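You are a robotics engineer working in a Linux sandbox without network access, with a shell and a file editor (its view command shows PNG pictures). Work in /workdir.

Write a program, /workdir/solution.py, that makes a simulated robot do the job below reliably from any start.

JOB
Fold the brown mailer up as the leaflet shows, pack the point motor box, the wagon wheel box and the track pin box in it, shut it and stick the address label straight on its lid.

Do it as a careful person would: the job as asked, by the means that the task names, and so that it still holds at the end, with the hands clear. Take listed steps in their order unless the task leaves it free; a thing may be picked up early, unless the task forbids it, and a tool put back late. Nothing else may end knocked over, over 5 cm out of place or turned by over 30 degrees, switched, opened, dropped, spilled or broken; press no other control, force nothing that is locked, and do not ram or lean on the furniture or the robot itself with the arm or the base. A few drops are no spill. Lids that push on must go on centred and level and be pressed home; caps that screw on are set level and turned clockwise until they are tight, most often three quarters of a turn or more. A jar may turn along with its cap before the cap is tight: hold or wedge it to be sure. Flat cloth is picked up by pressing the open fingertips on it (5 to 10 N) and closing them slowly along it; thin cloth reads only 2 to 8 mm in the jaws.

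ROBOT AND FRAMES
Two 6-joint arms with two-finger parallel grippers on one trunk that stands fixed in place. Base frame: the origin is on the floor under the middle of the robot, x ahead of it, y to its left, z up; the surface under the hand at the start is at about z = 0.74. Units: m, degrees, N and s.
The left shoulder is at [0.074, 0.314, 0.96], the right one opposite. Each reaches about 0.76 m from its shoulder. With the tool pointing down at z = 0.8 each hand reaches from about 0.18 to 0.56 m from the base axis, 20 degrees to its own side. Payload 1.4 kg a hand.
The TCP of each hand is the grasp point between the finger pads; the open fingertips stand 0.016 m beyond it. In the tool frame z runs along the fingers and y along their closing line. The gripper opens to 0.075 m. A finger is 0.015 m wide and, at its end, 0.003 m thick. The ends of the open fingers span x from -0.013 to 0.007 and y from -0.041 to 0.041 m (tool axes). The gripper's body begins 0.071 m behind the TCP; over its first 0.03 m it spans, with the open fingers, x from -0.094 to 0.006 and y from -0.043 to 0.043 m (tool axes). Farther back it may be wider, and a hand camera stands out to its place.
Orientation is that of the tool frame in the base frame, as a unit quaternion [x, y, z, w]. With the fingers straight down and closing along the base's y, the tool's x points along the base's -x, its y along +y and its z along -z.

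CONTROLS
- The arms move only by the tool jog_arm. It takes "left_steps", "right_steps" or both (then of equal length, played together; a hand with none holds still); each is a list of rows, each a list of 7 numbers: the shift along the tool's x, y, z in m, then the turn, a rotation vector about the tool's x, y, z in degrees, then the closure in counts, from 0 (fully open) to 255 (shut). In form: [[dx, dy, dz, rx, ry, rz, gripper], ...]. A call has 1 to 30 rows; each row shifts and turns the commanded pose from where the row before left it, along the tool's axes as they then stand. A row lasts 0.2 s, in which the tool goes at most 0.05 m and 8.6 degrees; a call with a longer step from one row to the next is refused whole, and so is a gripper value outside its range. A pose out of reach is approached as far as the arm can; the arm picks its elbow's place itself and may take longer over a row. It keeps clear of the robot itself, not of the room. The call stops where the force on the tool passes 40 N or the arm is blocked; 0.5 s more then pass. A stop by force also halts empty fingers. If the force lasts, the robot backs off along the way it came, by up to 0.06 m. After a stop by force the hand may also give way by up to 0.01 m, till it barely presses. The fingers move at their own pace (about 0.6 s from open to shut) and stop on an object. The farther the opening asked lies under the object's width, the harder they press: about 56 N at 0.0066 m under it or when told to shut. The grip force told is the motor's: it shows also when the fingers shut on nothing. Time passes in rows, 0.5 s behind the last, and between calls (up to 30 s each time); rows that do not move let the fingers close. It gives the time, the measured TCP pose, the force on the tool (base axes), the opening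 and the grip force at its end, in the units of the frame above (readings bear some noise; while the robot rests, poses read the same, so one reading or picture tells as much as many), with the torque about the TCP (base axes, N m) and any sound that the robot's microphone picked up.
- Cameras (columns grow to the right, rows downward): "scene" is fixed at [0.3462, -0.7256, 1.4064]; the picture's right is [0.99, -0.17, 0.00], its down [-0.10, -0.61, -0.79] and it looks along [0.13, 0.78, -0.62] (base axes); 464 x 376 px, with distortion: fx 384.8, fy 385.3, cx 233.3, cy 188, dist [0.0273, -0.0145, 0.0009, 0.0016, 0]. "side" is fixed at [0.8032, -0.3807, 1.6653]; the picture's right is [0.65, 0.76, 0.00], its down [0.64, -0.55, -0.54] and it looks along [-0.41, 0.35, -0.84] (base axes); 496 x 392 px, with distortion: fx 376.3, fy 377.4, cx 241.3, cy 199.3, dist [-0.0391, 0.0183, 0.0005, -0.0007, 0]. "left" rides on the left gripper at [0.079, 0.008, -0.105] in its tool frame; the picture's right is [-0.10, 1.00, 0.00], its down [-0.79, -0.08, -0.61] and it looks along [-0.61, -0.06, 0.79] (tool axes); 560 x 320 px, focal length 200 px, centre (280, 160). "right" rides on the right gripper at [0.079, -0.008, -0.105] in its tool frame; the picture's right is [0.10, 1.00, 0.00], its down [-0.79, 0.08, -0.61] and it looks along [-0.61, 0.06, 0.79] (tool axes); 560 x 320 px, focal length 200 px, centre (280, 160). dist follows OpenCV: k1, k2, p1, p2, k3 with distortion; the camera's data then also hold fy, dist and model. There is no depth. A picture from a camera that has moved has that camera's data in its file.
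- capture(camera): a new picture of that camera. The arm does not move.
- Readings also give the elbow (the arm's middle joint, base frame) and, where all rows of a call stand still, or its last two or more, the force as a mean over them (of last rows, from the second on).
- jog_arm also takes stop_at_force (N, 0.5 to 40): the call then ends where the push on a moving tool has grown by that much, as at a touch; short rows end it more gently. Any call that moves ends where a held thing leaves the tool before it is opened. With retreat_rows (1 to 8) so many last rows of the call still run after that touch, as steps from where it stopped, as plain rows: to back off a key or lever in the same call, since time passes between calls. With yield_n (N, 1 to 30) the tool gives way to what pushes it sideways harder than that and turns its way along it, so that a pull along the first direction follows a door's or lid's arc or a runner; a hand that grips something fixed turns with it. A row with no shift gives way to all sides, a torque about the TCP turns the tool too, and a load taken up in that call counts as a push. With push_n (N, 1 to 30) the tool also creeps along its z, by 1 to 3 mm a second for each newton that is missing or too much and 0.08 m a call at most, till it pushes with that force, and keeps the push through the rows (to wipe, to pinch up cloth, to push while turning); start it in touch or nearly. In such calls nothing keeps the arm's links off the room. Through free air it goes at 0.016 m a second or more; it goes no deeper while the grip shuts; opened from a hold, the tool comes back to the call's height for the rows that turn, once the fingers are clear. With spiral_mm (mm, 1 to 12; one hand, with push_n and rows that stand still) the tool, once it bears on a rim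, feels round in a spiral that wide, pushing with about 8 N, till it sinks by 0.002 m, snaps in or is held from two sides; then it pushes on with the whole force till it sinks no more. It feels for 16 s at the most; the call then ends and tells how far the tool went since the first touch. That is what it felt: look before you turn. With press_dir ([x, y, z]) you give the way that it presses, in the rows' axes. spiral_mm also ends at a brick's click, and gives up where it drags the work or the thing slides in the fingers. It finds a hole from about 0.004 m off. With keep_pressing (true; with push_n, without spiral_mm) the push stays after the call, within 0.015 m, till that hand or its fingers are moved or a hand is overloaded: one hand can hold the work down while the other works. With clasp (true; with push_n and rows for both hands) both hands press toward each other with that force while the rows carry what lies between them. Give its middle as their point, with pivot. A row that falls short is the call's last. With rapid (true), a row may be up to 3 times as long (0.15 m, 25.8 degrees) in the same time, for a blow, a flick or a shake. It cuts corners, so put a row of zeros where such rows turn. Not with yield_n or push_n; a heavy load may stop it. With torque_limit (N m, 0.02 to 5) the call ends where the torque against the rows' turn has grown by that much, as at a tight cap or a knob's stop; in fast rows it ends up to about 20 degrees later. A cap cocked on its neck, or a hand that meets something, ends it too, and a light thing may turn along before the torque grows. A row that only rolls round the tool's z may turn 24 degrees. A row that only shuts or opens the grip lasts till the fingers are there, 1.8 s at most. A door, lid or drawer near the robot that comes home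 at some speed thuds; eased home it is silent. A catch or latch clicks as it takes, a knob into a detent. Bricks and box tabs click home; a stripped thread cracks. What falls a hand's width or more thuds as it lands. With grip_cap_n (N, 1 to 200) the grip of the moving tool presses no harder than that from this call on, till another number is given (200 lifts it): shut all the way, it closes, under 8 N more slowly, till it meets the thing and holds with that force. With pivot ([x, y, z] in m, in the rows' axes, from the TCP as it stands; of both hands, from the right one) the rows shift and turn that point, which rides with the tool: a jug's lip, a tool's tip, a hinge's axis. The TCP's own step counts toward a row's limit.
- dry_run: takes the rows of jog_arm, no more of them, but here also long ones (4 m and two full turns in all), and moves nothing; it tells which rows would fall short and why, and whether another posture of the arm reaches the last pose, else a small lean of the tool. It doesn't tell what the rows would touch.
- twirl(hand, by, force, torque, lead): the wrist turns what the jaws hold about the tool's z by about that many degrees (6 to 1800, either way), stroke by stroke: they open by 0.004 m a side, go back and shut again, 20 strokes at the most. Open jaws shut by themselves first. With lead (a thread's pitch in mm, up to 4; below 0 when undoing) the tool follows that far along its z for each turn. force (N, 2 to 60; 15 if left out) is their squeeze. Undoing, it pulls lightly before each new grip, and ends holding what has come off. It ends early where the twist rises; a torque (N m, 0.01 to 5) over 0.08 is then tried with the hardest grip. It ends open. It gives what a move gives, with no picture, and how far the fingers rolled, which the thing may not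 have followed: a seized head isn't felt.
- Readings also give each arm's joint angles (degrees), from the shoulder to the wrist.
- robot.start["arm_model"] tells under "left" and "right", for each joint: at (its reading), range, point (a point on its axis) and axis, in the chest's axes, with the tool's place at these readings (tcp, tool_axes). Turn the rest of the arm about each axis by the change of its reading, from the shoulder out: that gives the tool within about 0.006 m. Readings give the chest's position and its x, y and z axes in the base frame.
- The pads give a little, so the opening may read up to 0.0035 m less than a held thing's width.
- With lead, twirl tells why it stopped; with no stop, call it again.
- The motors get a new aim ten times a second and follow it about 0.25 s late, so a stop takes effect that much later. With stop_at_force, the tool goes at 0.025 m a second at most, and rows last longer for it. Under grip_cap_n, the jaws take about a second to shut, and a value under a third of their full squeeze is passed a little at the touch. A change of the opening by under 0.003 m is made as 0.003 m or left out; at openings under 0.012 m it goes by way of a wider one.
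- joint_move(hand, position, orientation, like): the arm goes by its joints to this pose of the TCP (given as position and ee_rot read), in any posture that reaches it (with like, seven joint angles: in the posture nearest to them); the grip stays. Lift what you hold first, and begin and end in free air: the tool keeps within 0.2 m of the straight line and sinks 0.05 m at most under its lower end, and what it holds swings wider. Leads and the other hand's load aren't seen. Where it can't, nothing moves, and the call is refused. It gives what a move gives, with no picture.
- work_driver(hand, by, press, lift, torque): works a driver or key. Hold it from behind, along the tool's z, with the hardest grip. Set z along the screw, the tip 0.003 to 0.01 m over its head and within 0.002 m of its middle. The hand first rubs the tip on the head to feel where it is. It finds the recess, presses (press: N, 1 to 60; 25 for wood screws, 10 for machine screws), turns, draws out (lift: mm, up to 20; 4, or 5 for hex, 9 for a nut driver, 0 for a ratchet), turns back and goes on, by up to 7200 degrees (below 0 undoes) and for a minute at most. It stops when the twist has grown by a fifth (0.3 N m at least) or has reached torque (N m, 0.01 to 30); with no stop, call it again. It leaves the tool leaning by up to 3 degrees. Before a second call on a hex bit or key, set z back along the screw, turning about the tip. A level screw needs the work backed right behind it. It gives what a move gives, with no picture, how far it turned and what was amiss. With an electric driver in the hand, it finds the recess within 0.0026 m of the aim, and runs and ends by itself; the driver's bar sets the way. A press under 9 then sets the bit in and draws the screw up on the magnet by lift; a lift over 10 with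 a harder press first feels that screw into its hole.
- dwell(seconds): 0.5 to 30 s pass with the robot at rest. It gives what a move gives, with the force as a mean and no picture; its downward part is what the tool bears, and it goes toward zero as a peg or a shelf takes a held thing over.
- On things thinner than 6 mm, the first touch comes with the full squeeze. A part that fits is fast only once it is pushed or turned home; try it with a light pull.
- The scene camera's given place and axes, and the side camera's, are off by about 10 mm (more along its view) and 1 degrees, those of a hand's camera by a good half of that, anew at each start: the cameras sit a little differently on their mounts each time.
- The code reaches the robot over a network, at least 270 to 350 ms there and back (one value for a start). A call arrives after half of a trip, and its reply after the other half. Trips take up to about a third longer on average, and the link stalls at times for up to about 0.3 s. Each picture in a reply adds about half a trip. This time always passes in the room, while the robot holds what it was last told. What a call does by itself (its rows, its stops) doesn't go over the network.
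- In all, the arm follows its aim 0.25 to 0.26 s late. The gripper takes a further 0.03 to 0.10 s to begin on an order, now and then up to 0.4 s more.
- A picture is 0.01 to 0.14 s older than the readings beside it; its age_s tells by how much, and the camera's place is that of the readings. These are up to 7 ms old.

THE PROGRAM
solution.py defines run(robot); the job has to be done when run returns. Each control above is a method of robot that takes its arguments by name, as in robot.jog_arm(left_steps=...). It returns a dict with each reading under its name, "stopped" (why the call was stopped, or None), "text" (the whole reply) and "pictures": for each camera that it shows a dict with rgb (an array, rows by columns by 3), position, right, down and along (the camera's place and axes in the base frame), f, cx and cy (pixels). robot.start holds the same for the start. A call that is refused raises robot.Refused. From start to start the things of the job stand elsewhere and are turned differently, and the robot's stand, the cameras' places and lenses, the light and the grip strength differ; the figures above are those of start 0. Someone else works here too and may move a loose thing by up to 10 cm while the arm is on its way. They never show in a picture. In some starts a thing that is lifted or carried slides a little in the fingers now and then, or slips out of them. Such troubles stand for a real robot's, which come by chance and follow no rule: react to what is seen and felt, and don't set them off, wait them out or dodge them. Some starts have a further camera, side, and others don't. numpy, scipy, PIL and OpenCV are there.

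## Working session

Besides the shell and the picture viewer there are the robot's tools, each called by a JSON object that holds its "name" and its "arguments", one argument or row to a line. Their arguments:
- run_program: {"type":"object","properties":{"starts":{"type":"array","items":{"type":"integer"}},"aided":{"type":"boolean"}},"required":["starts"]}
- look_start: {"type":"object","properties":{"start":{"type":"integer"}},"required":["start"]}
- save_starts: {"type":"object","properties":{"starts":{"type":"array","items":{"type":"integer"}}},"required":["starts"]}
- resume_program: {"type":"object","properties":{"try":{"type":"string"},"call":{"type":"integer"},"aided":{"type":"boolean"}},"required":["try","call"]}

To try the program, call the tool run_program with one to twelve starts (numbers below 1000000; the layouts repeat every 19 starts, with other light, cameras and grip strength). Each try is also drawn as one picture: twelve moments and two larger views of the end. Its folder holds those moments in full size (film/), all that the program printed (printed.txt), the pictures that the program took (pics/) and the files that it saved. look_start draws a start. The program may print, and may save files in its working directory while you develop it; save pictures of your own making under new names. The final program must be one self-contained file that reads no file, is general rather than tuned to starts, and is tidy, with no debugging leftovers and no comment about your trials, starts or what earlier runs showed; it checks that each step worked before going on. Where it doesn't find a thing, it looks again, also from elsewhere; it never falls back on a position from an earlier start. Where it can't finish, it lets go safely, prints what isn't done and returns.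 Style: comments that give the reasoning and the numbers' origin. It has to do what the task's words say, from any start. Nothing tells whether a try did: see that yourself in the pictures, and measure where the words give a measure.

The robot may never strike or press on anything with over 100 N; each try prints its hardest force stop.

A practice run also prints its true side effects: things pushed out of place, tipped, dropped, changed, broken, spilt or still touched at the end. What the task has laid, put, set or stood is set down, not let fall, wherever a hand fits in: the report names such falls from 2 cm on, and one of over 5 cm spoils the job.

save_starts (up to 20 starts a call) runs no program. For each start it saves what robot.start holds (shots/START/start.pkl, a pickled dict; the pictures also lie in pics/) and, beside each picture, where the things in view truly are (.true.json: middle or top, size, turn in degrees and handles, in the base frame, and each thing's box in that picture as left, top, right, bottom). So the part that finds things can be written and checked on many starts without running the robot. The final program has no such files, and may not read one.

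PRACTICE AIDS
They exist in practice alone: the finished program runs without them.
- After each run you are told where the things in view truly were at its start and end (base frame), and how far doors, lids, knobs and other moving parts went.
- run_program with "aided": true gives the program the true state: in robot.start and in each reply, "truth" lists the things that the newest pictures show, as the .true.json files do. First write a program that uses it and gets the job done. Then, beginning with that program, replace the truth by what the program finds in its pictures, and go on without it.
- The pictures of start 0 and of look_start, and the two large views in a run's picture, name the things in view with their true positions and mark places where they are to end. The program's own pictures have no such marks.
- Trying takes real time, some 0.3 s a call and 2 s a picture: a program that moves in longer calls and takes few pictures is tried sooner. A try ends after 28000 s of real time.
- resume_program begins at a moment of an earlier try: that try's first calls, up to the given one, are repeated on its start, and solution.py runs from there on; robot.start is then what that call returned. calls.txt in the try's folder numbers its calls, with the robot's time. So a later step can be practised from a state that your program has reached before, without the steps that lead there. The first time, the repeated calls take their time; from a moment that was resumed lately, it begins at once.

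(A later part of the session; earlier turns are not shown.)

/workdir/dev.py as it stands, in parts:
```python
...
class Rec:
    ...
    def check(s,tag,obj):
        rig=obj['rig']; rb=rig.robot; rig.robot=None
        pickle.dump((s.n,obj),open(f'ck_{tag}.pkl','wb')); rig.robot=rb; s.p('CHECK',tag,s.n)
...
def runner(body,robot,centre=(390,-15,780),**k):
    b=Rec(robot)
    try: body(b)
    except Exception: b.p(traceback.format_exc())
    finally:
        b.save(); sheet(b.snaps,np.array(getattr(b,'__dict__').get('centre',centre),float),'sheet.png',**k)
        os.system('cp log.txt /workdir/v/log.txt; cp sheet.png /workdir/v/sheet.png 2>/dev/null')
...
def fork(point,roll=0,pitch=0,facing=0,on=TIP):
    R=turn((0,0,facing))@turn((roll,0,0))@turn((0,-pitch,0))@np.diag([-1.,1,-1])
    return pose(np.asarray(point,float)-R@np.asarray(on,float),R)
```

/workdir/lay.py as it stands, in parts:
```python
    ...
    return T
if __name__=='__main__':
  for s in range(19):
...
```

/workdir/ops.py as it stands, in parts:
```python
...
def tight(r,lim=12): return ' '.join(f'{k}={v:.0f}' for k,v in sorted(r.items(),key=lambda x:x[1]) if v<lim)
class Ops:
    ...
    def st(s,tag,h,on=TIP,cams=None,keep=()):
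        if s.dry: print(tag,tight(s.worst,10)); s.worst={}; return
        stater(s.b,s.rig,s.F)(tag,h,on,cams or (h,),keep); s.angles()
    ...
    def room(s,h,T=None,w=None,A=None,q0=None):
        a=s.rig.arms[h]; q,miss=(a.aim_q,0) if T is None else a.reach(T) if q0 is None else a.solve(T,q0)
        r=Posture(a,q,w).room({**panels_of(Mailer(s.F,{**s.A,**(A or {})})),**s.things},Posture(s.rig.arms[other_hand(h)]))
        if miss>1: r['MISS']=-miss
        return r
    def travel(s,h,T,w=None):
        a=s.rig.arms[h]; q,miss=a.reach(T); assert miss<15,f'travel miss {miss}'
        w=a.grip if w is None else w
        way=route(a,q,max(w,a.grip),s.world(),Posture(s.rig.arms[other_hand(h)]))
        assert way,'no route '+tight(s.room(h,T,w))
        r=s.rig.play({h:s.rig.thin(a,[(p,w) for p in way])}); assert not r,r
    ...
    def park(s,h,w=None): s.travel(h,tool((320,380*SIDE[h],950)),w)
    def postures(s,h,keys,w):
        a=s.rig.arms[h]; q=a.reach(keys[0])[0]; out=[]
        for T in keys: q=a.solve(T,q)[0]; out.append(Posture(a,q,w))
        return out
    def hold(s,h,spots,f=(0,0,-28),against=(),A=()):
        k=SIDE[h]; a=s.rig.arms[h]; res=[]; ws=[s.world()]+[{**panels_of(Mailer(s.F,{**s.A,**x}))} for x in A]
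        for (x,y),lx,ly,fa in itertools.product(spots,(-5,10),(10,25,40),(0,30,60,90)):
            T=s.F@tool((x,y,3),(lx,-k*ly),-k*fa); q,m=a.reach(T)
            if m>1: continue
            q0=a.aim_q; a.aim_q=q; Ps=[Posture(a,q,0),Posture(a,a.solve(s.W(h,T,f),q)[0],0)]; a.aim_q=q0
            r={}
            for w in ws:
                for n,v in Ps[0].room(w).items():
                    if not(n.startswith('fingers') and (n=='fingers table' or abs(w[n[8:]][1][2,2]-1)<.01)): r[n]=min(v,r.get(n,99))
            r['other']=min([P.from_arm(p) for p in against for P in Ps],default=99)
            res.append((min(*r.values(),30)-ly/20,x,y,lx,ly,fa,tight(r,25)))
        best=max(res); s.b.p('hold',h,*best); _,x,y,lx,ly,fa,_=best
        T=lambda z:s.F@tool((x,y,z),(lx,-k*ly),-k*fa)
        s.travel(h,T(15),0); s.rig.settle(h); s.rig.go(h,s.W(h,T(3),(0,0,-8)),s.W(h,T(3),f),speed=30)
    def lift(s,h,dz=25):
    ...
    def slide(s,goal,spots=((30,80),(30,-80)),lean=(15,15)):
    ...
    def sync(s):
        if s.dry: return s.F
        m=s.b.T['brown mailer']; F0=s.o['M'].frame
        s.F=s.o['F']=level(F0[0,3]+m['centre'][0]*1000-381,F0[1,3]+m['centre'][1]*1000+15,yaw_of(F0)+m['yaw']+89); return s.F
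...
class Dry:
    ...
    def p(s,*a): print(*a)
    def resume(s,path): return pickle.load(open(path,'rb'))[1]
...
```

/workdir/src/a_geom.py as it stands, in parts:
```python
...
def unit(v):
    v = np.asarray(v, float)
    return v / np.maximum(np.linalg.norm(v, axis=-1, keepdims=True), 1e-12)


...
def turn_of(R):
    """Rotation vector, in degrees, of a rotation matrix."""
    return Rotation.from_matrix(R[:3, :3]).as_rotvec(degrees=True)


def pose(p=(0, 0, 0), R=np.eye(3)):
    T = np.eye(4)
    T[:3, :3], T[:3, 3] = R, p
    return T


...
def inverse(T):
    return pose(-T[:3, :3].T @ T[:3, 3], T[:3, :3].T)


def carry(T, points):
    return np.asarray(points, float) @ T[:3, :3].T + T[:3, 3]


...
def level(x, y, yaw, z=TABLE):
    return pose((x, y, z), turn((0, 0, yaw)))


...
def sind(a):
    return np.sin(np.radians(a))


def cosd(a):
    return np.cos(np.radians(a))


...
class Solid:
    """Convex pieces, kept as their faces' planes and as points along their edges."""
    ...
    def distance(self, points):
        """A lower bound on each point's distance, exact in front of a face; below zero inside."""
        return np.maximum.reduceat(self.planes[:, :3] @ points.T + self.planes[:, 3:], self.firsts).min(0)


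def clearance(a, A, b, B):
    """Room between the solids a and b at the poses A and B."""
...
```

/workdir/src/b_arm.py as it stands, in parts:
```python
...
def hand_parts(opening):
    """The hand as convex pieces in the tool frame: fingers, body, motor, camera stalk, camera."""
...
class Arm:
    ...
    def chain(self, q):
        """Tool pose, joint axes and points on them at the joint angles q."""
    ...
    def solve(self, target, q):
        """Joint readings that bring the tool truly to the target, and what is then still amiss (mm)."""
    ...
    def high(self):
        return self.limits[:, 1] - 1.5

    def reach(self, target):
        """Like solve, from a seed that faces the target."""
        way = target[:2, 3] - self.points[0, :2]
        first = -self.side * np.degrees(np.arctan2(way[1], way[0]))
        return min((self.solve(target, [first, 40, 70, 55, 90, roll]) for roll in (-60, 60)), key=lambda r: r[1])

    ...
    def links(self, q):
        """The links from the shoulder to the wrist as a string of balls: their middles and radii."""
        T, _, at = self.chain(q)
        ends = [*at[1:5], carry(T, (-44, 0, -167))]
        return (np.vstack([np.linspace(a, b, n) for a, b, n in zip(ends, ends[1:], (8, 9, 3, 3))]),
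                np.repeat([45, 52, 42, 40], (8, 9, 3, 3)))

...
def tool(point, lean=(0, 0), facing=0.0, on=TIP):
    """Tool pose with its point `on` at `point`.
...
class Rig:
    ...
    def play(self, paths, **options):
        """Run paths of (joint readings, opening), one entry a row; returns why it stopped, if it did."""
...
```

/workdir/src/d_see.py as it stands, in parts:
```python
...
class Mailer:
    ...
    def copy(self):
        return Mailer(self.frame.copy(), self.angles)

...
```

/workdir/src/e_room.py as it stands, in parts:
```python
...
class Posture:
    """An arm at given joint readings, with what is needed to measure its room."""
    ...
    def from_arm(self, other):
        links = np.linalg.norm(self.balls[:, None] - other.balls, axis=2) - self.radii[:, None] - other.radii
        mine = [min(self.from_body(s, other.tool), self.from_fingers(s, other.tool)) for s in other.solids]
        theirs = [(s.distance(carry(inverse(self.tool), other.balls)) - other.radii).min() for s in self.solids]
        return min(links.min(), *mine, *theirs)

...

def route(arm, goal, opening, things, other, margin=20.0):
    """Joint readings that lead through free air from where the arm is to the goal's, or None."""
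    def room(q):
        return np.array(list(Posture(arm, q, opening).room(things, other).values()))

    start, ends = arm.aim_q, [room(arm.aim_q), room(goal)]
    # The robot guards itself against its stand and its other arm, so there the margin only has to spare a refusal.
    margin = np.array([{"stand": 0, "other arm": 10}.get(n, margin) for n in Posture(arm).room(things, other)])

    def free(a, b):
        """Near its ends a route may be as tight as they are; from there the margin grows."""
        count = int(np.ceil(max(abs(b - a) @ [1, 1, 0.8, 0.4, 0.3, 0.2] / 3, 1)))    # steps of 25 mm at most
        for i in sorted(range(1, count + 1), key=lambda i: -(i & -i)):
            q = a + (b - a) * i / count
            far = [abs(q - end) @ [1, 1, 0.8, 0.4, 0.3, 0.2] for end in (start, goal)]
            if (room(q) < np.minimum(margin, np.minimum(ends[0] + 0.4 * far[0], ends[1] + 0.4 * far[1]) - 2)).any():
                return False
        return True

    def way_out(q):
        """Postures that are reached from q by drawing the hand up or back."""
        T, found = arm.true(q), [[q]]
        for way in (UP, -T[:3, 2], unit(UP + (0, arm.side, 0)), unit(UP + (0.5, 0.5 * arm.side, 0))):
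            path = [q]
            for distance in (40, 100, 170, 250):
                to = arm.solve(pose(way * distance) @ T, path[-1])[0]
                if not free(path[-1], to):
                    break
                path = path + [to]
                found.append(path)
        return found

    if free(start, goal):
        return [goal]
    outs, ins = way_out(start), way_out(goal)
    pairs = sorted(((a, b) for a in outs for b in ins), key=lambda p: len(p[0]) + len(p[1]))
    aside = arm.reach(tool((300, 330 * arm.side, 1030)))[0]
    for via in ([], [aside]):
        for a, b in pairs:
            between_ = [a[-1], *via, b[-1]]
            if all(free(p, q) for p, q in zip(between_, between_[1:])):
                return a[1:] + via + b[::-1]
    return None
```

```bash
cd /workdir && cp solution.py exp_front.py && cat > solution.py <<'EOF'
import sys; sys.path.insert(0,'/workdir')
from ops import *
def rows(arm,qs,w):
    at=arm.command; out=[]
    for q in qs:
        to=arm.chain(q)[0]; st=inverse(at)@to; at=to
        out.append([*map(float,st[:3,3]/1000),*map(float,turn_of(st)),int(round(255*(1-w/75)))])
    return out
def body(b):
    o=b.resume('/workdir/runs/028_start0/ck_ears.pkl'); s=Ops(b,o); rig=s.rig; rng=np.random.default_rng(0); data=[]
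    L,R=rig.arms['left'],rig.arms['right']
    for wl,wr in ((0,0),(75,75)):
      rig.play({'left':[(L.aim_q,wl)]*5,'right':[(R.aim_q,wr)]*5})
      for n in range(200):
        if n%4<3:
            c=np.array([rng.uniform(350,440),rng.uniform(-40,40),rng.uniform(760,860)])
            TR=tool(c,(rng.uniform(-10,30),rng.uniform(0,45)),rng.uniform(-60,110)); qr,m=R.reach(TR)
            if m>1: continue
            TL=tool(c+(rng.uniform(-130,60),0,rng.uniform(-15,70)),(rng.uniform(-10,30),-rng.uniform(-10,40)),rng.uniform(-120,60)); d=np.array([0,1.,0]); PR=Posture(R,qr,wr)
            f=lambda q:Posture(L,q,wl).from_arm(PR)
        else:
            qr=R.aim_q; TL=tool((180,rng.uniform(-50,250),rng.uniform(745,850)),(rng.uniform(0,45),-rng.uniform(0,40)),rng.uniform(-120,60)); d=np.array([1.,0,0])
            f=lambda q:Posture(L,q,wl).room({})['stand']
        q,m=L.reach(pose(d*260)@TL); path=[]
        for t in np.arange(260,-60,-4.):
            q,m=L.solve(pose(d*t)@TL,q); c_=f(q)
            if m>1:
                if path: break
                continue
            if c_<40 or path: path.append(q)
            if len(path)==24: break
        if len(path)<16: continue
        qs=[L.aim_q+(path[0]-L.aim_q)*t for t in (.3,.5,.7,.8,.9,1)]+path; rs=[R.aim_q+(qr-R.aim_q)*min(1,t/3) for t in range(1,len(qs)+1)]
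        try: r=robot_.dry_run(left_steps=rows(L,qs,wl),right_steps=rows(R,rs,wr))
        except Exception as e: b.p(e); continue
        data.append((wl,wr,n%4==3,qs,qr,r['text']))
    pickle.dump(data,open('/workdir/v/probe.pkl','wb')); b.p(len(data)); b.p(data[0][-1][:900])
def run(robot):
    global robot_; robot_=robot; runner(body,robot)
EOF
```

```text
(no output)
```

{"name": "resume_program", "arguments": {
  "try": "028_start0",
  "call": 179
}}

```text
start 0: the program ran to its end; ended at 458 s after 398 calls; force stops 0; side effects: none; picture: runs/038_start0/film.png
truly, at the start (base frame, m): brown mailer middle [0.381, -0.015, 0.741], turned -89.0 degrees; point motor box middle [0.573, 0.393, 0.754], turned -5.0 degrees; brown mailer inside top [0.385, -0.015, 0.743], turned -89.0 degrees; wagon wheel box middle [0.565, 0.311, 0.754], turned -5.0 degrees; track pin box middle [0.557, 0.229, 0.754], turned -5.0 degrees; address label middle [0.507, -0.368, 0.815], turned -97.0 degrees; brown mailer right front ear middle [0.291, -0.131, 0.741], turned to -0.0 degrees (shut 90.0, open 0.0); brown mailer front wall middle [0.288, -0.016, 0.741], turned to 0.0 degrees (shut 90.0, open 0.0); brown mailer right outer wall middle [0.382, -0.145, 0.741], turned to -0.0 degrees (shut 90.0, open 0.0); brown mailer right wall top middle [0.383, -0.185, 0.741], turned to 0.0 degrees (shut 90.0, open 0.0); brown mailer right inner wall middle [0.383, -0.224, 0.741], turned to 0.0 degrees (shut 90.0, open 0.0); brown mailer right back ear middle [0.474, -0.13, 0.741], turned to 0.0 degrees (shut 90.0, open 0.0); brown mailer back wall middle [0.474, -0.014, 0.741], turned to -0.0 degrees (shut 90.0, open 0.0); brown mailer left front ear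 middle [0.288, 0.099, 0.741], turned to -0.0 degrees (shut 90.0, open 0.0); brown mailer left outer wall middle [0.38, 0.115, 0.741], turned to -0.0 degrees (shut 90.0, open 0.0); brown mailer left back ear middle [0.472, 0.101, 0.741], turned to 0.0 degrees (shut 90.0, open 0.0)
truly, at the end (base frame, m): brown mailer middle [0.379, -0.014, 0.741], turned -89.0 degrees; point motor box middle [0.573, 0.393, 0.754], turned -5.0 degrees; brown mailer inside top [0.383, -0.014, 0.743], turned -89.0 degrees; wagon wheel box middle [0.565, 0.311, 0.754], turned -5.0 degrees; track pin box middle [0.557, 0.229, 0.754], turned -5.0 degrees; address label middle [0.507, -0.368, 0.815], turned -97.0 degrees; brown mailer right inner wall middle [0.381, -0.223, 0.742], turned to -0.0 degrees (shut 90.0, open 0.0); label feeder middle [0.55, -0.373, 0.777], turned -97.0 degrees; brown mailer left inner wall middle [0.376, 0.195, 0.742], turned to -0.0 degrees (shut 90.0, open 0.0); brown mailer right wall top middle [0.381, -0.184, 0.742], turned to -0.0 degrees (shut 90.0, open 0.0); brown mailer left wall top middle [0.377, 0.156, 0.742], turned to -0.0 degrees (shut 90.0, open 0.0); brown mailer right outer wall middle [0.38, -0.144, 0.742], turned to 0.0 degrees (shut 90.0, open 0.0); brown mailer right front ear middle [0.288, -0.13, 0.742], turned to 0.0 degrees (shut 90.0, open 0.0); order board middle [0.565, 0.313, 0.743], turned -5.0 degrees; brown mailer left outer wall middle [0.377, 0.116, 0.742], turned to 0.0 degrees (shut 90.0, open 0.0); brown mailer left front ear middle [0.286, 0.1, 0.742], turned to 0.0 degrees (shut 90.0, open 0.0)
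truly, parts that move: brown mailer right front ear turns from 90 (shut) to 0 (open) degrees: -0 at the start, -0 to -0 on the way, 0 at the end; brown mailer front wall turns from 90 (shut) to 0 (open) degrees: 0 at the start, 0 to 0 on the way, 0 at the end; brown mailer right outer wall turns from 90 (shut) to 0 (open) degrees: -0 at the start, -0 to -0 on the way, 0 at the end; brown mailer right wall top turns from 90 (shut) to 0 (open) degrees: 0 at the start, 0 to 0 on the way, -0 at the end; brown mailer right inner wall turns from 90 (shut) to 0 (open) degrees: 0 at the start, 0 to 0 on the way, -0 at the end; brown mailer right back ear turns from 90 (shut) to 0 (open) degrees: 0 at the start, 0 to 0 on the way, 0 at the end; brown mailer back wall turns from 90 (shut) to 0 (open) degrees: -0 at the start, -0 to -0 on the way, -0 at the end; brown mailer left front ear turns from 90 (shut) to 0 (open) degrees: -0 at the start, -0 to -0 on the way, 0 at the end
```

```bash
cd /workdir && cat v/log.txt | tail -12 | cut -c1-1000
```

```text
396
every row is in reach
```

```bash
cd /workdir && cat > t11.py <<'EOF'
from ops import *
import re,collections
D=pickle.load(open('v/probe.pkl','rb')); o=pickle.load(open('runs/028_start0/ck_ears.pkl','rb'))[1]; rig=o['rig']; L,R=rig.arms['left'],rig.arms['right']
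if __name__=='__main__':
  print(collections.Counter(re.sub(r'[\d.]+','#',d[-1])[:130] for d in D).most_common(6))
  for st in (0,1):
    print([d[-1][:420] for d in D if d[2]==st and 'every' not in d[-1]][1])
EOF
python3 t11.py
```

```text
[('every row is in reach', 333), ("left hand would fall short: row #, #, #, # (row #: the arm would meet the robot's body; short by # m and # degrees; no clear postu", 10), ("left hand would fall short: row #, #, #, #, #, #, # (row #: the arm would meet the robot's body; short by # m and # degrees; no cl", 7), ("left hand would fall short: row #, # (row #: the arm would meet the robot's body; short by # m and # degrees; no clear posture rea", 6), ("left hand would fall short: row #, #, #, #, #, #, #, # (row #: the arm would meet the robot's body; short by # m and # degrees; no", 6), ("left hand would fall short: row #, #, #, #, # (row #: the arm would meet the robot's body; short by # m and # degrees; no clear po", 5)]
left hand would fall short: row 30 (row 30: the arm would meet the other arm; short by 0.007 m and 0.0 degrees; another posture of the arm reaches the last pose)
left hand would fall short: row 23, 24, 25, 26, 27, 28, 29, 30 (row 23: the arm would meet the robot's body; short by 0.006 m and 0.0 degrees; no clear posture reaches the last pose from here; it does with the tool turned by [-8.0, 22.0, -19.0] degrees about the base axes)
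```

```bash
cd /workdir && python3 - <<'EOF'
p='/workdir/solution.py'; s=open(p).read()
a=s.index("    for wl,wr in"); z=s.index("    pickle.dump")
s=s[:a]+'''    for m_ in range(16):
      wl=wr=(0,75)[m_%2]
      while True:
        c=np.array([rng.uniform(350,440),rng.uniform(-40,40),rng.uniform(810,860)])
        TR=tool(c,(rng.uniform(-10,30),rng.uniform(0,45)),rng.uniform(-60,110)); qr,m=R.reach(TR)
        if m<1 and min(s.room('right',TR,wr).values())>12: break
      s.travel('right',TR,wr); rig.play({'left':[(L.aim_q,wl)]*5}); qr=R.q; PR=Posture(R,qr,wr)
      for n in range(25):
        TL=tool(c+(rng.uniform(-130,60),0,rng.uniform(-40,70)),(rng.uniform(-10,30),-rng.uniform(-10,40)),rng.uniform(-120,60)); d=np.array([0,1.,0])
        f=lambda q:Posture(L,q,wl).from_arm(PR)
        q,m=L.reach(pose(d*260)@TL); path=[]
        for t in np.arange(260,-60,-4.):
            q,m=L.solve(pose(d*t)@TL,q); c_=f(q)
            if m>1:
                if path: break
                continue
            if c_<40 or path: path.append(q)
            if len(path)==24: break
        if len(path)<16: continue
        qs=[L.aim_q+(path[0]-L.aim_q)*t for t in (.3,.5,.7,.8,.9,1)]+path
        try: r=robot_.dry_run(left_steps=rows(L,qs,wl))
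        except Exception as e: b.p(e); continue
        data.append((wl,wr,False,qs,qr,r['text']))
'''+s[z:].replace('probe.pkl','probe2.pkl')
open(p,'w').write(s)
EOF
```

```text
(no output)
```

{"name": "resume_program", "arguments": {
  "try": "028_start0",
  "call": 179
}}

```text
start 0: the program ran to its end; ended at 526 s after 431 calls; force stops 0; side effects: none; picture: runs/039_start0/film.png
truly, at the start (base frame, m): brown mailer middle [0.381, -0.015, 0.741], turned -89.0 degrees; point motor box middle [0.573, 0.393, 0.754], turned -5.0 degrees; brown mailer inside top [0.385, -0.015, 0.743], turned -89.0 degrees; wagon wheel box middle [0.565, 0.311, 0.754], turned -5.0 degrees; track pin box middle [0.557, 0.229, 0.754], turned -5.0 degrees; address label middle [0.507, -0.368, 0.815], turned -97.0 degrees; brown mailer right front ear middle [0.291, -0.131, 0.741], turned to -0.0 degrees (shut 90.0, open 0.0); brown mailer front wall middle [0.288, -0.016, 0.741], turned to 0.0 degrees (shut 90.0, open 0.0); brown mailer right outer wall middle [0.382, -0.145, 0.741], turned to -0.0 degrees (shut 90.0, open 0.0); brown mailer right wall top middle [0.383, -0.185, 0.741], turned to 0.0 degrees (shut 90.0, open 0.0); brown mailer right inner wall middle [0.383, -0.224, 0.741], turned to 0.0 degrees (shut 90.0, open 0.0); brown mailer right back ear middle [0.474, -0.13, 0.741], turned to 0.0 degrees (shut 90.0, open 0.0); brown mailer back wall middle [0.474, -0.014, 0.741], turned to -0.0 degrees (shut 90.0, open 0.0); brown mailer left front ear middle [0.288, 0.099, 0.741], turned to -0.0 degrees (shut 90.0, open 0.0); brown mailer left outer wall middle [0.38, 0.115, 0.741], turned to -0.0 degrees (shut 90.0, open 0.0); brown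 mailer left back ear middle [0.472, 0.101, 0.741], turned to 0.0 degrees (shut 90.0, open 0.0)
truly, at the end (base frame, m): brown mailer middle [0.379, -0.014, 0.741], turned -89.0 degrees; point motor box middle [0.573, 0.393, 0.754], turned -5.0 degrees; brown mailer inside top [0.383, -0.014, 0.743], turned -89.0 degrees; wagon wheel box middle [0.565, 0.311, 0.754], turned -5.0 degrees; track pin box middle [0.557, 0.229, 0.754], turned -5.0 degrees; address label middle [0.507, -0.368, 0.815], turned -97.0 degrees; brown mailer right back ear middle [0.471, -0.103, 0.767], turned to 88.9 degrees (shut 90.0, open 0.0); brown mailer back wall middle [0.472, -0.013, 0.741], turned to -0.0 degrees (shut 90.0, open 0.0); brown mailer left back ear middle [0.469, 0.078, 0.767], turned to 88.2 degrees (shut 90.0, open 0.0); brown mailer right outer wall middle [0.38, -0.144, 0.742], turned to 0.0 degrees (shut 90.0, open 0.0); brown mailer lid middle [0.563, -0.012, 0.742], turned to 0.0 degrees (shut 90.0, open 0.0); brown mailer right lid wing middle [0.564, -0.121, 0.742], turned to 0.1 degrees (shut 90.0, open 0.0); brown mailer right wall top middle [0.381, -0.184, 0.742], turned to -0.0 degrees (shut 90.0, open 0.0); brown mailer front wall middle [0.286, -0.015, 0.742], turned to 0.2 degrees (shut 90.0, open 0.0); brown mailer left outer wall middle [0.377, 0.116, 0.742], turned to 0.0 degrees (shut 90.0, open 0.0); brown mailer right front ear middle [0.288, -0.13, 0.742], turned to 0.0 degrees (shut 90.0, open 0.0)
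truly, parts that move: brown mailer right front ear turns from 90 (shut) to 0 (open) degrees: -0 at the start, -0 to -0 on the way, 0 at the end; brown mailer front wall turns from 90 (shut) to 0 (open) degrees: 0 at the start, 0 to 0.2 on the way, 0.2 at the end; brown mailer right outer wall turns from 90 (shut) to 0 (open) degrees: -0 at the start, -0 to -0 on the way, 0 at the end; brown mailer right wall top turns from 90 (shut) to 0 (open) degrees: 0 at the start, 0 to 0 on the way, -0 at the end; brown mailer right inner wall turns from 90 (shut) to 0 (open) degrees: 0 at the start, 0 to 0 on the way, -0 at the end; brown mailer right back ear turns from 90 (shut) to 0 (open) degrees: 0 at the start, 0 to 88.9 on the way, 88.9 at the end; brown mailer back wall turns from 90 (shut) to 0 (open) degrees: -0 at the start, -0 to -0 on the way, -0 at the end; brown mailer left front ear turns from 90 (shut) to 0 (open) degrees: -0 at the start, -0 to -0 on the way, 0 at the end
```

```bash
cd /workdir && cat v/log.txt | tail -5 | cut -c1-300; cat > t12.py <<'EOF'
from t11 import *
D2=pickle.load(open('v/probe2.pkl','rb'))
names=['f']*6+['body','motor','stalk','cam']
def parts(arm,q,w,true=True):
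    T=arm.true(q) if true else arm.chain(q)[0]; c,r=arm.links(q)
    return T,c,r
SOL={w:[Solid([p]) for p in hand_parts(w)] for w in (0,75)}
LN=['upper']*8+['fore']*9+['w1']*3+['w2']*3
def closest(qa,wa,qb,wb,true):
    Ta,ca,ra=parts(L,qa,wa,true); out=[]
    B=[('stand',STAND,np.eye(4))] if qb is None else None
    if B is None:
        Tb,cb,rb=parts(R,qb,wb,true); B=[(n,s,Tb) for n,s in zip(names,SOL[wb])]
        d=np.linalg.norm(ca[:,None]-cb,axis=2)-ra[:,None]-rb; i,j=np.unravel_index(d.argmin(),d.shape); out.append((d.min(),LN[i],LN[j]))
        for n,s in zip(names,SOL[wa]): d=s.distance(carry(inverse(Ta),cb))-rb; out.append((d.min(),n,LN[d.argmin()]))
    for m,t,Tb in B:
        d=(t.distance(carry(inverse(Tb),ca))-ra)[8:]; out.append((d.min(),LN[8+d.argmin()],m))
        for n,s in zip(names,SOL[wa]): out.append((clearance(s,Ta,t,Tb),n,m))
    return min(out)
def first(d):
    m=re.search(r'\(row (\d+): the arm would meet',d[-1]); return int(m.group(1)) if m and int(m.group(1))>7 else None
if __name__=='__main__':
  for true in (True,False):
    G=collections.defaultdict(list)
    for d in [x for x in D if x[2]]+D2:
        i=first(d)
        if not i or ('other arm' in d[-1][:200])==d[2]: continue
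        v,a,b=closest(d[3][i-1],d[0],None if d[2] else d[4],d[1],true); G[tuple(sorted((a,b)))].append(v)
    print('true' if true else 'read')
    for k,v in sorted(G.items(),key=lambda x:-len(x[1])):
        if len(v)>3: print('  ',k,len(v),np.percentile(v,[0,10,50,90,100]).round())
EOF
python3 t12.py
```

```text
399
every row is in reach
true
   ('cam', 'stand') 30 [-15. -15. -14.   7.  15.]
   ('body', 'stand') 11 [-16. -15.  -8.   4.  31.]
   ('f', 'stand') 6 [-14. -14. -13. -12. -10.]
   ('f', 'w2') 5 [-20. -18.  -9.   4.   7.]
   ('w1', 'w1') 4 [ 4.  4. 10. 16. 17.]
   ('f', 'f') 4 [3. 3. 5. 8. 8.]
read
   ('cam', 'stand') 30 [-15. -14. -12.   6.  14.]
   ('body', 'stand') 10 [-16. -15. -10.   8.  34.]
   ('f', 'stand') 7 [-14. -14. -12.  -2.   0.]
   ('f', 'w2') 5 [-22. -20. -11.   0.   1.]
   ('body', 'body') 4 [-12.  -8.   1.   2.   3.]
   ('body', 'w1') 4 [-8. -6. -2.  2.  3.]
```

```bash
cd /workdir && cat > t13.py <<'EOF'
from t12 import *
print(collections.Counter(re.sub(r'row [\d, ]+','',d[-1])[:70] for d in D2).most_common(5))
G=collections.defaultdict(lambda:[[],[]])
for d in [x for x in D if x[2]]+D2:
    i=first(d)
    if 'every' in d[-1]:
        v,a,b=min(closest(d[3][j],d[0],None if d[2] else d[4],d[1],False) for j in (17,23,-1) if j<len(d[3])); G[tuple(sorted((a,b)))][0].append(v)
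    elif i and ('other arm' in d[-1][:200])!=d[2]:
        v,a,b=closest(d[3][i-1],d[0],None if d[2] else d[4],d[1],False); G[tuple(sorted((a,b)))][1].append(v)
for k,(ok,no) in sorted(G.items(),key=lambda x:-len(x[1][0])-len(x[1][1]))[:22]:
    print(k,'ok',len(ok),np.sort(ok)[:4].round(),'no',np.sort(no)[::-1][:8].round())
EOF
python3 t13.py
```

```text
[('every row is in reach', 371), ('left hand would fall short: (: the arm would meet the other arm; short', 25), ("left hand would fall short: (: the arm would meet the robot's body; sh", 3)]
('f', 'w1') ok 76 [-21. -20. -20. -19.] no [ -7. -26.]
('f', 'f') ok 67 [-6.  0.  3.  3.] no [ 6.  4. -6.]
('cam', 'stand') ok 27 [-15. -15. -14. -14.] no [14. 11.  9.  6.  4.  3.  2.  0.]
('f', 'fore') ok 50 [-13. -10.  -6.  -5.] no []
('f', 'w2') ok 38 [-19. -13. -12. -12.] no [  1.  -1. -11. -18. -22.]
('body', 'body') ok 29 [-10.  -6.  -5.  -4.] no [  3.   2.  -0. -12.]
('body', 'cam') ok 30 [-3. -3. -2. -1.] no []
('body', 'f') ok 22 [-7.  7. 10. 24.] no [ 2. -6. -7.]
('body', 'stand') ok 10 [-16. -12. -11.  -8.] no [ 34.   5.   1.  -5.  -7. -13. -13. -14.]
('f', 'stand') ok 9 [-12. -10.  -8.  -8.] no [  0.  -4.  -9. -12. -12. -14. -14.]
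('cam', 'f') ok 14 [-7. -6. -4. -0.] no []
('f', 'stalk') ok 14 [20. 22. 25. 25.] no []
('cam', 'w1') ok 9 [-10.  -6.  -4.   1.] no [13. 12.]
('body', 'w1') ok 3 [-9.  9. 21.] no [ 3. -1. -3. -8.]
('cam', 'cam') ok 6 [ 8. 20. 20. 20.] no []
('cam', 'stalk') ok 5 [28. 32. 34. 48.] no []
('stand', 'w2') ok 2 [-10.  14.] no [-1.]
('body', 'w2') ok 2 [1. 4.] no [-0.]
('cam', 'fore') ok 2 [ 9. 25.] no []
('body', 'stalk') ok 2 [33. 45.] no []
('cam', 'w2') ok 2 [23. 31.] no []
('motor', 'stand') ok 0 [] no [-12.]
```

```bash
cd /workdir && sed -i 's/np.repeat(\[45, 52, 42, 40\]/np.repeat([45, 48, 38, 36]/' src/b_arm.py && sed -i 's/"other arm": 10}/"other arm": 7}/' src/e_room.py && cp exp_front.py solution.py && cat > t14.py <<'EOF'
import solution, ops
from ops import *
old=ops.route
def dbg(arm,goal,w,things,other):
    r=old(arm,goal,w,things,other)
    if r is None:
        T=arm.true(goal); print('start',arm.aim_q,'goal',goal)
        for way in (UP,-T[:3,2],unit(UP+(0,1,0))):
            q=goal; out=[]
            for d in (0,20,40,70,100,170):
                q,m=arm.solve(pose(way*d)@T,q); out.append(tight(Posture(arm,q,w).room(things,other),20)+(f' miss{m:.0f}' if m>1 else ''))
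            print(way,out)
        print('start',tight(Posture(arm,None,w).room(things,other),30))
    return r
ops.route=dbg
solution.body(Dry())
EOF
python3 t14.py 2>&1 | grep -v '^ *[~^]' | tail -30
```

```text
s 
down 
down 
up 
hold right 6.767449403555602 40 -25 -5 25 60 right back ear=8 fingers right back ear=15 other=17
start [-14.4  10.7  96.3  73.3  90.7 -15.2] goal [ 56.7  39.8  99.8  27.7  93.9 -35. ]
[0. 0. 1.] ['fingers front=8 fingers table=11', '', 'other arm=13', 'other arm=2', 'other arm=-1', 'other arm=-30']
[-0.2  0.1  1. ] ['fingers front=8 fingers table=11', '', '', 'other arm=17', 'other arm=10', 'other arm=-19']
[0.  0.7 0.7] ['fingers front=8 fingers table=11', '', '', '', '', 'other arm=8']
start 
Traceback (most recent call last):
  File "/workdir/t14.py", line 16, in <module>
    solution.body(Dry())
  File "/workdir/solution.py", line 9, in body
    s.peel(h,G,-1,72.6,top,11,l=l,slow=True,pitch=8); s.expect(front=6)
  File "/workdir/ops.py", line 82, in peel
    s.travel(h,P(r+7,12),w); rig.settle(h)
  File "/workdir/ops.py", line 36, in travel
    assert way,'no route '+tight(s.room(h,T,w))
AssertionError: no route fingers front=8 fingers table=11
```

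```bash
cd /workdir && python3 - <<'EOF'
p='/workdir/src/e_room.py'; s=open(p).read()
a=s.index("def route(")
s=s[:a]+'''def route(arm, goal, opening, things, other, margin=20.0):
    """Joint readings that lead through free air from where the arm is to the goal's, or None.

    Two trees of free moves grow, one from each end, first by drawing the hand up, back and aside,
    then by random steps, until a free move joins them.
    """
    def room(q):
        return np.array(list(Posture(arm, q, opening).room(things, other).values()))

    def far(a, b):
        return abs(a - b) @ [1, 1, 0.8, 0.4, 0.3, 0.2]      # about 8 mm of the hand's way a unit

    ends = [(q, room(q)) for q in (arm.aim_q, goal)]
    # The robot guards itself against its stand and its other arm, so there the margin only has to spare a refusal.
    margin = np.array([{"stand": 5, "other arm": 10}.get(n, margin) for n in Posture(arm).room(things, other)])

    def free(a, b):
        """Near its ends a route may be as tight as they are; from there the margin grows."""
        count = int(np.ceil(max(far(a, b) / 2.5, 1)))
        for i in sorted(range(1, count + 1), key=lambda i: -(i & -i)):
            q = a + (b - a) * i / count
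            if (room(q) < np.min([margin] + [r - 2 + 0.5 * far(q, end) for end, r in ends], axis=0)).any():
                return False
        return True

    if free(arm.aim_q, goal):
        return [goal]
    trees, dice = [[[q]] for q, _ in ends], np.random.default_rng(0)

    def grow(side, path, q):
        """Add a branch; returns it, and the whole route if it reaches the other tree."""
        if not free(path[-1], q):
            return None, None
        trees[side].append(path + [q])
        meet = min(trees[1 - side], key=lambda p: far(p[-1], q))
        whole = (path + [q] + meet[::-1])[::-1 if side else 1] if free(q, meet[-1]) else None
        return path + [q], whole

    def attempts():
        for way in ((0, 0, 1), None, (0, arm.side, 1), (0, arm.side, 0.3), (1, arm.side, 1)):
            paths = [tree[0] for tree in trees]
            for distance in (35, 80, 150, 230):
                for side in (1, 0):
                    if paths[side]:
                        T = arm.true(ends[side][0])
                        to = pose(distance * (-T[:3, 2] if way is None else unit(way))) @ T
                        paths[side], whole = grow(side, paths[side], arm.solve(to, paths[side][-1])[0])
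                        yield whole
        for i in range(400):
            base = trees[i % 2][dice.integers(len(trees[i % 2]))]
            yield grow(i % 2, base, np.clip(base[-1] + dice.normal(0, [8, 8, 10, 15, 15, 25]), arm.low(), arm.high()))[1]

    whole = next(filter(None, attempts()), None)
    for i in range(len(whole or []) - 2, 0, -1):
        if free(whole[i - 1], whole[i + 1]):
            del whole[i]
    return whole and whole[1:]
'''
open(p,'w').write(s)
EOF
time python3 solution.py
```

```text
s 
down 
down 
up 
hold right 6.767449403555602 40 -25 -5 25 60 right back ear=8 fingers right back ear=15 other=17
peel right back ear=-5
  off 
hold right 23.728709723186896 30 -160 -5 40 0 
fold right back ear=-5
  off 
front 
behind 
ear45 
ear90 
ear160 
off 
hold left 29.5 30 160 -5 10 0 
behind 
ear45 
ear90 
ear160 
off 
end 
real	0m6.421s
user	0m6.460s
sys	0m0.074s
```

{"name": "resume_program", "arguments": {
  "try": "028_start0",
  "call": 179,
  "aided": true
}}

```text
start 0: the program ran to its end; ended at 380 s after 62 calls; force stops 1, the hardest at 40 N; side effects: parcel is still touched; picture: runs/040_start0/film.png
truly, at the start (base frame, m): brown mailer middle [0.381, -0.015, 0.741], turned -89.0 degrees; point motor box middle [0.573, 0.393, 0.754], turned -5.0 degrees; brown mailer inside top [0.385, -0.015, 0.743], turned -89.0 degrees; wagon wheel box middle [0.565, 0.311, 0.754], turned -5.0 degrees; track pin box middle [0.557, 0.229, 0.754], turned -5.0 degrees; address label middle [0.507, -0.368, 0.815], turned -97.0 degrees; brown mailer right front ear middle [0.291, -0.131, 0.741], turned to -0.0 degrees (shut 90.0, open 0.0); brown mailer front wall middle [0.288, -0.016, 0.741], turned to 0.0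 degrees (shut 90.0, open 0.0); brown mailer right outer wall middle [0.382, -0.145, 0.741], turned to -0.0 degrees (shut 90.0, open 0.0); brown mailer right wall top middle [0.383, -0.185, 0.741], turned to 0.0 degrees (shut 90.0, open 0.0); brown mailer right inner wall middle [0.383, -0.224, 0.741], turned to 0.0 degrees (shut 90.0, open 0.0); brown mailer right back ear middle [0.474, -0.13, 0.741], turned to 0.0 degrees (shut 90.0, open 0.0); brown mailer back wall middle [0.474, -0.014, 0.741], turned to -0.0 degrees (shut 90.0, open 0.0); brown mailer left front ear middle [0.288, 0.099, 0.741], turned to -0.0 degrees (shut 90.0, open 0.0); brown mailer left outer wall middle [0.38, 0.115, 0.741], turned to -0.0 degrees (shut 90.0, open 0.0); brown mailer left back ear middle [0.472, 0.101, 0.741], turned to 0.0 degrees (shut 90.0, open 0.0)
truly, at the end (base frame, m): brown mailer middle [0.424, -0.014, 0.741], turned -89.0 degrees; point motor box middle [0.573, 0.393, 0.754], turned -5.0 degrees; brown mailer inside top [0.428, -0.014, 0.743], turned -89.0 degrees; wagon wheel box middle [0.565, 0.311, 0.754], turned -5.0 degrees; track pin box middle [0.557, 0.229, 0.754], turned -5.0 degrees; address label middle [0.507, -0.368, 0.815], turned -97.0 degrees; brown mailer front wall middle [0.332, -0.016, 0.742], turned to 0.1 degrees (shut 90.0, open 0.0); brown mailer back wall middle [0.517, -0.011, 0.742], turned to 0.0 degrees (shut 90.0, open 0.0); brown mailer right back ear middle [0.518, -0.102, 0.767], turned to 88.6 degrees (shut 90.0, open 0.0); brown mailer right outer wall middle [0.427, -0.144, 0.742], turned to 0.0 degrees (shut 90.0, open 0.0); brown mailer right front ear middle [0.336, -0.131, 0.742], turned to 0.0 degrees (shut 90.0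, open 0.0); brown mailer left front ear middle [0.33, 0.099, 0.742], turned to 0.0 degrees (shut 90.0, open 0.0); brown mailer left back ear middle [0.514, 0.079, 0.767], turned to 88.1 degrees (shut 90.0, open 0.0); brown mailer right wall top middle [0.428, -0.184, 0.742], turned to 0.1 degrees (shut 90.0, open 0.0); brown mailer lid middle [0.609, -0.009, 0.742], turned to -0.0 degrees (shut 90.0, open 0.0); brown mailer right lid wing middle [0.611, -0.118, 0.742], turned to 0.1 degrees (shut 90.0, open 0.0)
truly, parts that move: brown mailer right front ear turns from 90 (shut) to 0 (open) degrees: -0 at the start, -0 to 0.1 on the way, 0 at the end; brown mailer front wall turns from 90 (shut) to 0 (open) degrees: 0 at the start, 0 to 4.5 on the way, 0.1 at the end; brown mailer right outer wall turns from 90 (shut) to 0 (open) degrees: -0 at the start, -0.1 to -0 on the way, 0 at the end; brown mailer right wall top turns from 90 (shut) to 0 (open) degrees: 0 at the start, 0 to 0.2 on the way, 0.1 at the end; brown mailer right inner wall turns from 90 (shut) to 0 (open) degrees: 0 at the start, 0 to 0 on the way, -0 at the end; brown mailer right back ear turns from 90 (shut) to 0 (open) degrees: 0 at the start, 0 to 88.9 on the way, 88.6 at the end; brown mailer back wall turns from 90 (shut) to 0 (open) degrees: -0 at the start, -0 to -0 on the way, 0 at the end; brown mailer left front ear turns from 90 (shut) to 0 (open) degrees: -0 at the start, -0 to 0.1 on the way, 0 at the end
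```

```bash
cd /workdir && cat v/log.txt | sed 's/[LR]Bear=8[89] //g' | grep -v '^ *[~^]'
```

```text
[180] s [-60.  395.1 210.3] [1.4 0.9 0. ] w0 M=[379, -14, 741],1,t0
[188] down [ -0.2 119.8   4.1] [-1.3  1.9  7.1] w0 M=[379, -14, 741],1,t0
[189] down [   0.2 -120.     3.9] [-2.9 -2.4 10. ] w0 M=[379, -14, 741],1,t0
[194] up [ 50.3 118.1  25.3] [ 0.2  0.4 -0.8] w0 M=[426, -15, 742],2,t0
hold right 6.9 40 -25 -5 25 60 right back ear=8 fingers right back ear=15 other=16
[208] peel [-101.7   -4.7   21.9] [-0.5 -0.6 -0.2] w50 M=[426, -15, 741],2,t0
[210]   off [-137.8   -0.3   13.3] [ 1.1  0.  -0.1] w50 M=[426, -15, 741],2,t0
[219] peel [-103.7   -2.9   36.5] [ 0.2 -0.7 -0.7] w50 M=[425, -15, 741],2,t0
[221]   off [-138.5    1.6   11. ] [ 0.4  0.5 -0.1] w50 M=[425, -15, 741],2,t0
[228] peel [-102.5   -3.4   18.4] [ 0.2 -1.1 -0.7] w50 Fwall=2 M=[425, -15, 741],2,t0
[230]   off [-137.8    0.5   10.6] [ 1.2 -0.9 -0.2] w50 Fwall=2 M=[425, -15, 741],2,t0
   STOP 238 stopped in row 5 (right hand): the force on the tool passed its limit at 40 N (the readings are from after the
[239] peel [-118.1    3.1   20.7] [0.4 0.4 0.8] w50 M=[424, -14, 741],1,t0
[241]   off [-137.3    0.4   10.2] [ 0.4  0.  -0.4] w50 M=[424, -14, 741],1,t0
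Traceback (most recent call last):
  File "/workdir/dev.py", line 55, in runner
    try: body(b)
  File "solution.py", line 11, in body
    assert s.A['front']>3
AssertionError
```

```bash
cd /workdir && sed -i 's/s.rig.go(h,s.W(h,T(3),(0,0,-8)),s.W(h,T(3),f),speed=30)/s.rig.go(h,s.W(h,T(4.5),(0,0,-8)),s.W(h,T(4.5),f),speed=30)/' ops.py && cat > solution.py <<'EOF'
import sys; sys.path.insert(0,'/workdir')
from ops import *
def body(b):
    o=b.resume('/workdir/runs/028_start0/ck_ears.pkl'); s=Ops(b,o); rig=s.rig; s.st('s','left',cams=('side',)); F=s.sync(); s.A.update({'left back ear':89,'right back ear':89})
    s.slide(level(F[0,3]+48,F[1,3],0),spots=((0,120),(0,-120))); F=s.F
    G=F@level(-56.5,-12,-90,0); h='left'; ON=np.array([3,-25,16.]); L=rig.arms[h]; r=72.6; k=-1
    s.park('left'); s.hold('right',[(40,-25)],(-4,0,-28),s.postures(h,[G@fork((0,-y,z),l,8,0,ON) for y,l,z in ((78,10,2),(55,3,2),(50,15,30))],50))
    s.travel(h,G@fork((0,-80,12),10,0,0,ON),50); s.st('hold','right'); b.check('held',o)
    for l,f,v in itertools.product((4,12,22),(11,18),(15,100)):
      out=[]
      for p in (-4,0,4,8):
        P=lambda y,z: G@fork((0,k*y,z),-k*l,p,0,ON)
        W=lambda T,fy,fz: s.W(h,T,(0,k*fy,fz),ON,G)
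        def ang(): 
            b.capture(camera=h); return 0 if s.dry else b.T['front wall']['now']
        a0=ang()
        if a0>.4: rig.go(h,P(r+8,20),P(r-8,20),P(r-8,0),P(r-8,15),P(r+8,15),on=ON); a0=ang()
        rig.go(h,P(r+6,10),on=ON); rig.go(h,W(P(r+6,1),0,-9),speed=20,on=ON)
        z0=carry(inverse(G)@L.now(),ON)[2]+0.15*L.force[2]
        rig.go(h,W(P(r,z0),-f,-9),speed=30,on=ON)
        A=lambda a,f=f,t=1.5: W(P(r*cosd(a),z0+r*sind(a)),-f*cosd(a)-t*sind(a),-f*sind(a)+t*cosd(a))
        rig.go(h,A(0,t=-1),on=ON,speed=20); f0=L.force.copy()
        rig.go(h,A(9),A(18),speed=v,on=ON,slack=20); a=ang(); q=carry(inverse(G)@L.now(),ON)
        out.append(f'p{p}: {a0:.1f}>{a:.0f}'+(f'/{-q[1]*sind(-a)+(q[2]-z0)*cosd(a):.1f} F{L.force[0]:.0f},{L.force[2]:.0f}' if a>3 else f' f0={f0[0]:.0f}'))
        rig.go(h,P(r+8,35),on=ON,speed=200)
      b.p(l,f,v,'|',' | '.join(out))
def run(robot): runner(body,robot,centre=(430,-15,780),size=250)
if __name__=='__main__': body(Dry())
EOF
python3 solution.py | tail -3
```

```text
22 11 100 | p-4: 0.0>0 f0=0 | p0: 0.0>0 f0=0 | p4: 0.0>0 f0=0 | p8: 0.0>0 f0=0
22 18 15 | p-4: 0.0>0 f0=0 | p0: 0.0>0 f0=0 | p4: 0.0>0 f0=0 | p8: 0.0>0 f0=0
22 18 100 | p-4: 0.0>0 f0=0 | p0: 0.0>0 f0=0 | p4: 0.0>0 f0=0 | p8: 0.0>0 f0=0
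```

{"name": "resume_program", "arguments": {
  "try": "028_start0",
  "call": 179,
  "aided": true
}}

```text
start 0: the program ran to its end; ended at 901 s after 486 calls; force stops 1, the hardest at 40 N; side effects: parcel is still touched; picture: runs/041_start0/film.png
truly, at the start (base frame, m): brown mailer middle [0.381, -0.015, 0.741], turned -89.0 degrees; point motor box middle [0.573, 0.393, 0.754], turned -5.0 degrees; brown mailer inside top [0.385, -0.015, 0.743], turned -89.0 degrees; wagon wheel box middle [0.565, 0.311, 0.754], turned -5.0 degrees; track pin box middle [0.557, 0.229, 0.754], turned -5.0 degrees; address label middle [0.507, -0.368, 0.815], turned -97.0 degrees; brown mailer right front ear middle [0.291, -0.131, 0.741], turned to -0.0 degrees (shut 90.0, open 0.0); brown mailer front wall middle [0.288, -0.016, 0.741], turned to 0.0 degrees (shut 90.0, open 0.0); brown mailer right outer wall middle [0.382, -0.145, 0.741], turned to -0.0 degrees (shut 90.0, open 0.0); brown mailer right wall top middle [0.383, -0.185, 0.741], turned to 0.0 degrees (shut 90.0, open 0.0); brown mailer right inner wall middle [0.383, -0.224, 0.741], turned to 0.0 degrees (shut 90.0, open 0.0); brown mailer right back ear middle [0.474, -0.13, 0.741], turned to 0.0 degrees (shut 90.0, open 0.0); brown mailer back wall middle [0.474, -0.014, 0.741], turned to -0.0 degrees (shut 90.0, open 0.0); brown mailer left front ear middle [0.288, 0.099, 0.741], turned to -0.0 degrees (shut 90.0, open 0.0); brown mailer left outer wall middle [0.38, 0.115, 0.741], turned to -0.0 degrees (shut 90.0, open 0.0); brown mailer left back ear middle [0.472, 0.101, 0.741], turned to 0.0 degrees (shut 90.0, open 0.0)
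truly, at the end (base frame, m): brown mailer middle [0.452, -0.011, 0.741], turned -89.0 degrees; point motor box middle [0.573, 0.393, 0.754], turned -5.0 degrees; brown mailer inside top [0.456, -0.011, 0.743], turned -89.0 degrees; wagon wheel box middle [0.566, 0.311, 0.754], turned -5.0 degrees; track pin box middle [0.558, 0.229, 0.754], turned -5.0 degrees; address label middle [0.507, -0.368, 0.815], turned -97.0 degrees; brown mailer front wall middle [0.359, -0.013, 0.746], turned to 7.7 degrees (shut 90.0, open 0.0); brown mailer back wall middle [0.545, -0.009, 0.741], turned to -0.0 degrees (shut 90.0, open 0.0); brown mailer right back ear middle [0.545, -0.1, 0.767], turned to 88.1 degrees (shut 90.0, open 0.0); brown mailer right outer wall middle [0.454, -0.141, 0.742], turned to 0.1 degrees (shut 90.0, open 0.0); brown mailer right front ear middle [0.362, -0.128, 0.746], turned to -0.0 degrees (shut 90.0, open 0.0); brown mailer right wall top middle [0.454, -0.181, 0.742], turned to 0.0 degrees (shut 90.0, open 0.0); brown mailer left back ear middle [0.542, 0.081, 0.767], turned to 87.8 degrees (shut 90.0, open 0.0); brown mailer left front ear middle [0.358, 0.103, 0.746], turned to 0.1 degrees (shut 90.0, open 0.0); brown mailer left outer wall middle [0.449, 0.119, 0.742], turned to 0.0 degrees (shut 90.0, open 0.0); brown mailer lid middle [0.636, -0.008, 0.742], turned to 0.0 degrees (shut 90.0, open 0.0)
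truly, parts that move: brown mailer right front ear turns from 90 (shut) to 0 (open) degrees: -0 at the start, -0 to -0 on the way, -0 at the end; brown mailer front wall turns from 90 (shut) to 0 (open) degrees: 0 at the start, 0 to 22.8 on the way, 7.7 at the end; brown mailer right outer wall turns from 90 (shut) to 0 (open) degrees: -0 at the start, -0 to 0.1 on the way, 0.1 at the end; brown mailer right wall top turns from 90 (shut) to 0 (open) degrees: 0 at the start, 0 to 0.3 on the way, 0 at the end; brown mailer right inner wall turns from 90 (shut) to 0 (open) degrees: 0 at the start, 0 to 0 on the way, 0 at the end; brown mailer right back ear turns from 90 (shut) to 0 (open) degrees: 0 at the start, 0 to 88.9 on the way, 88.1 at the end; brown mailer back wall turns from 90 (shut) to 0 (open) degrees: -0 at the start, -0 to 1.2 on the way, -0 at the end; brown mailer left front ear turns from 90 (shut) to 0 (open) degrees: -0 at the start, -0 to 0.2 on the way, 0.1 at the end
```

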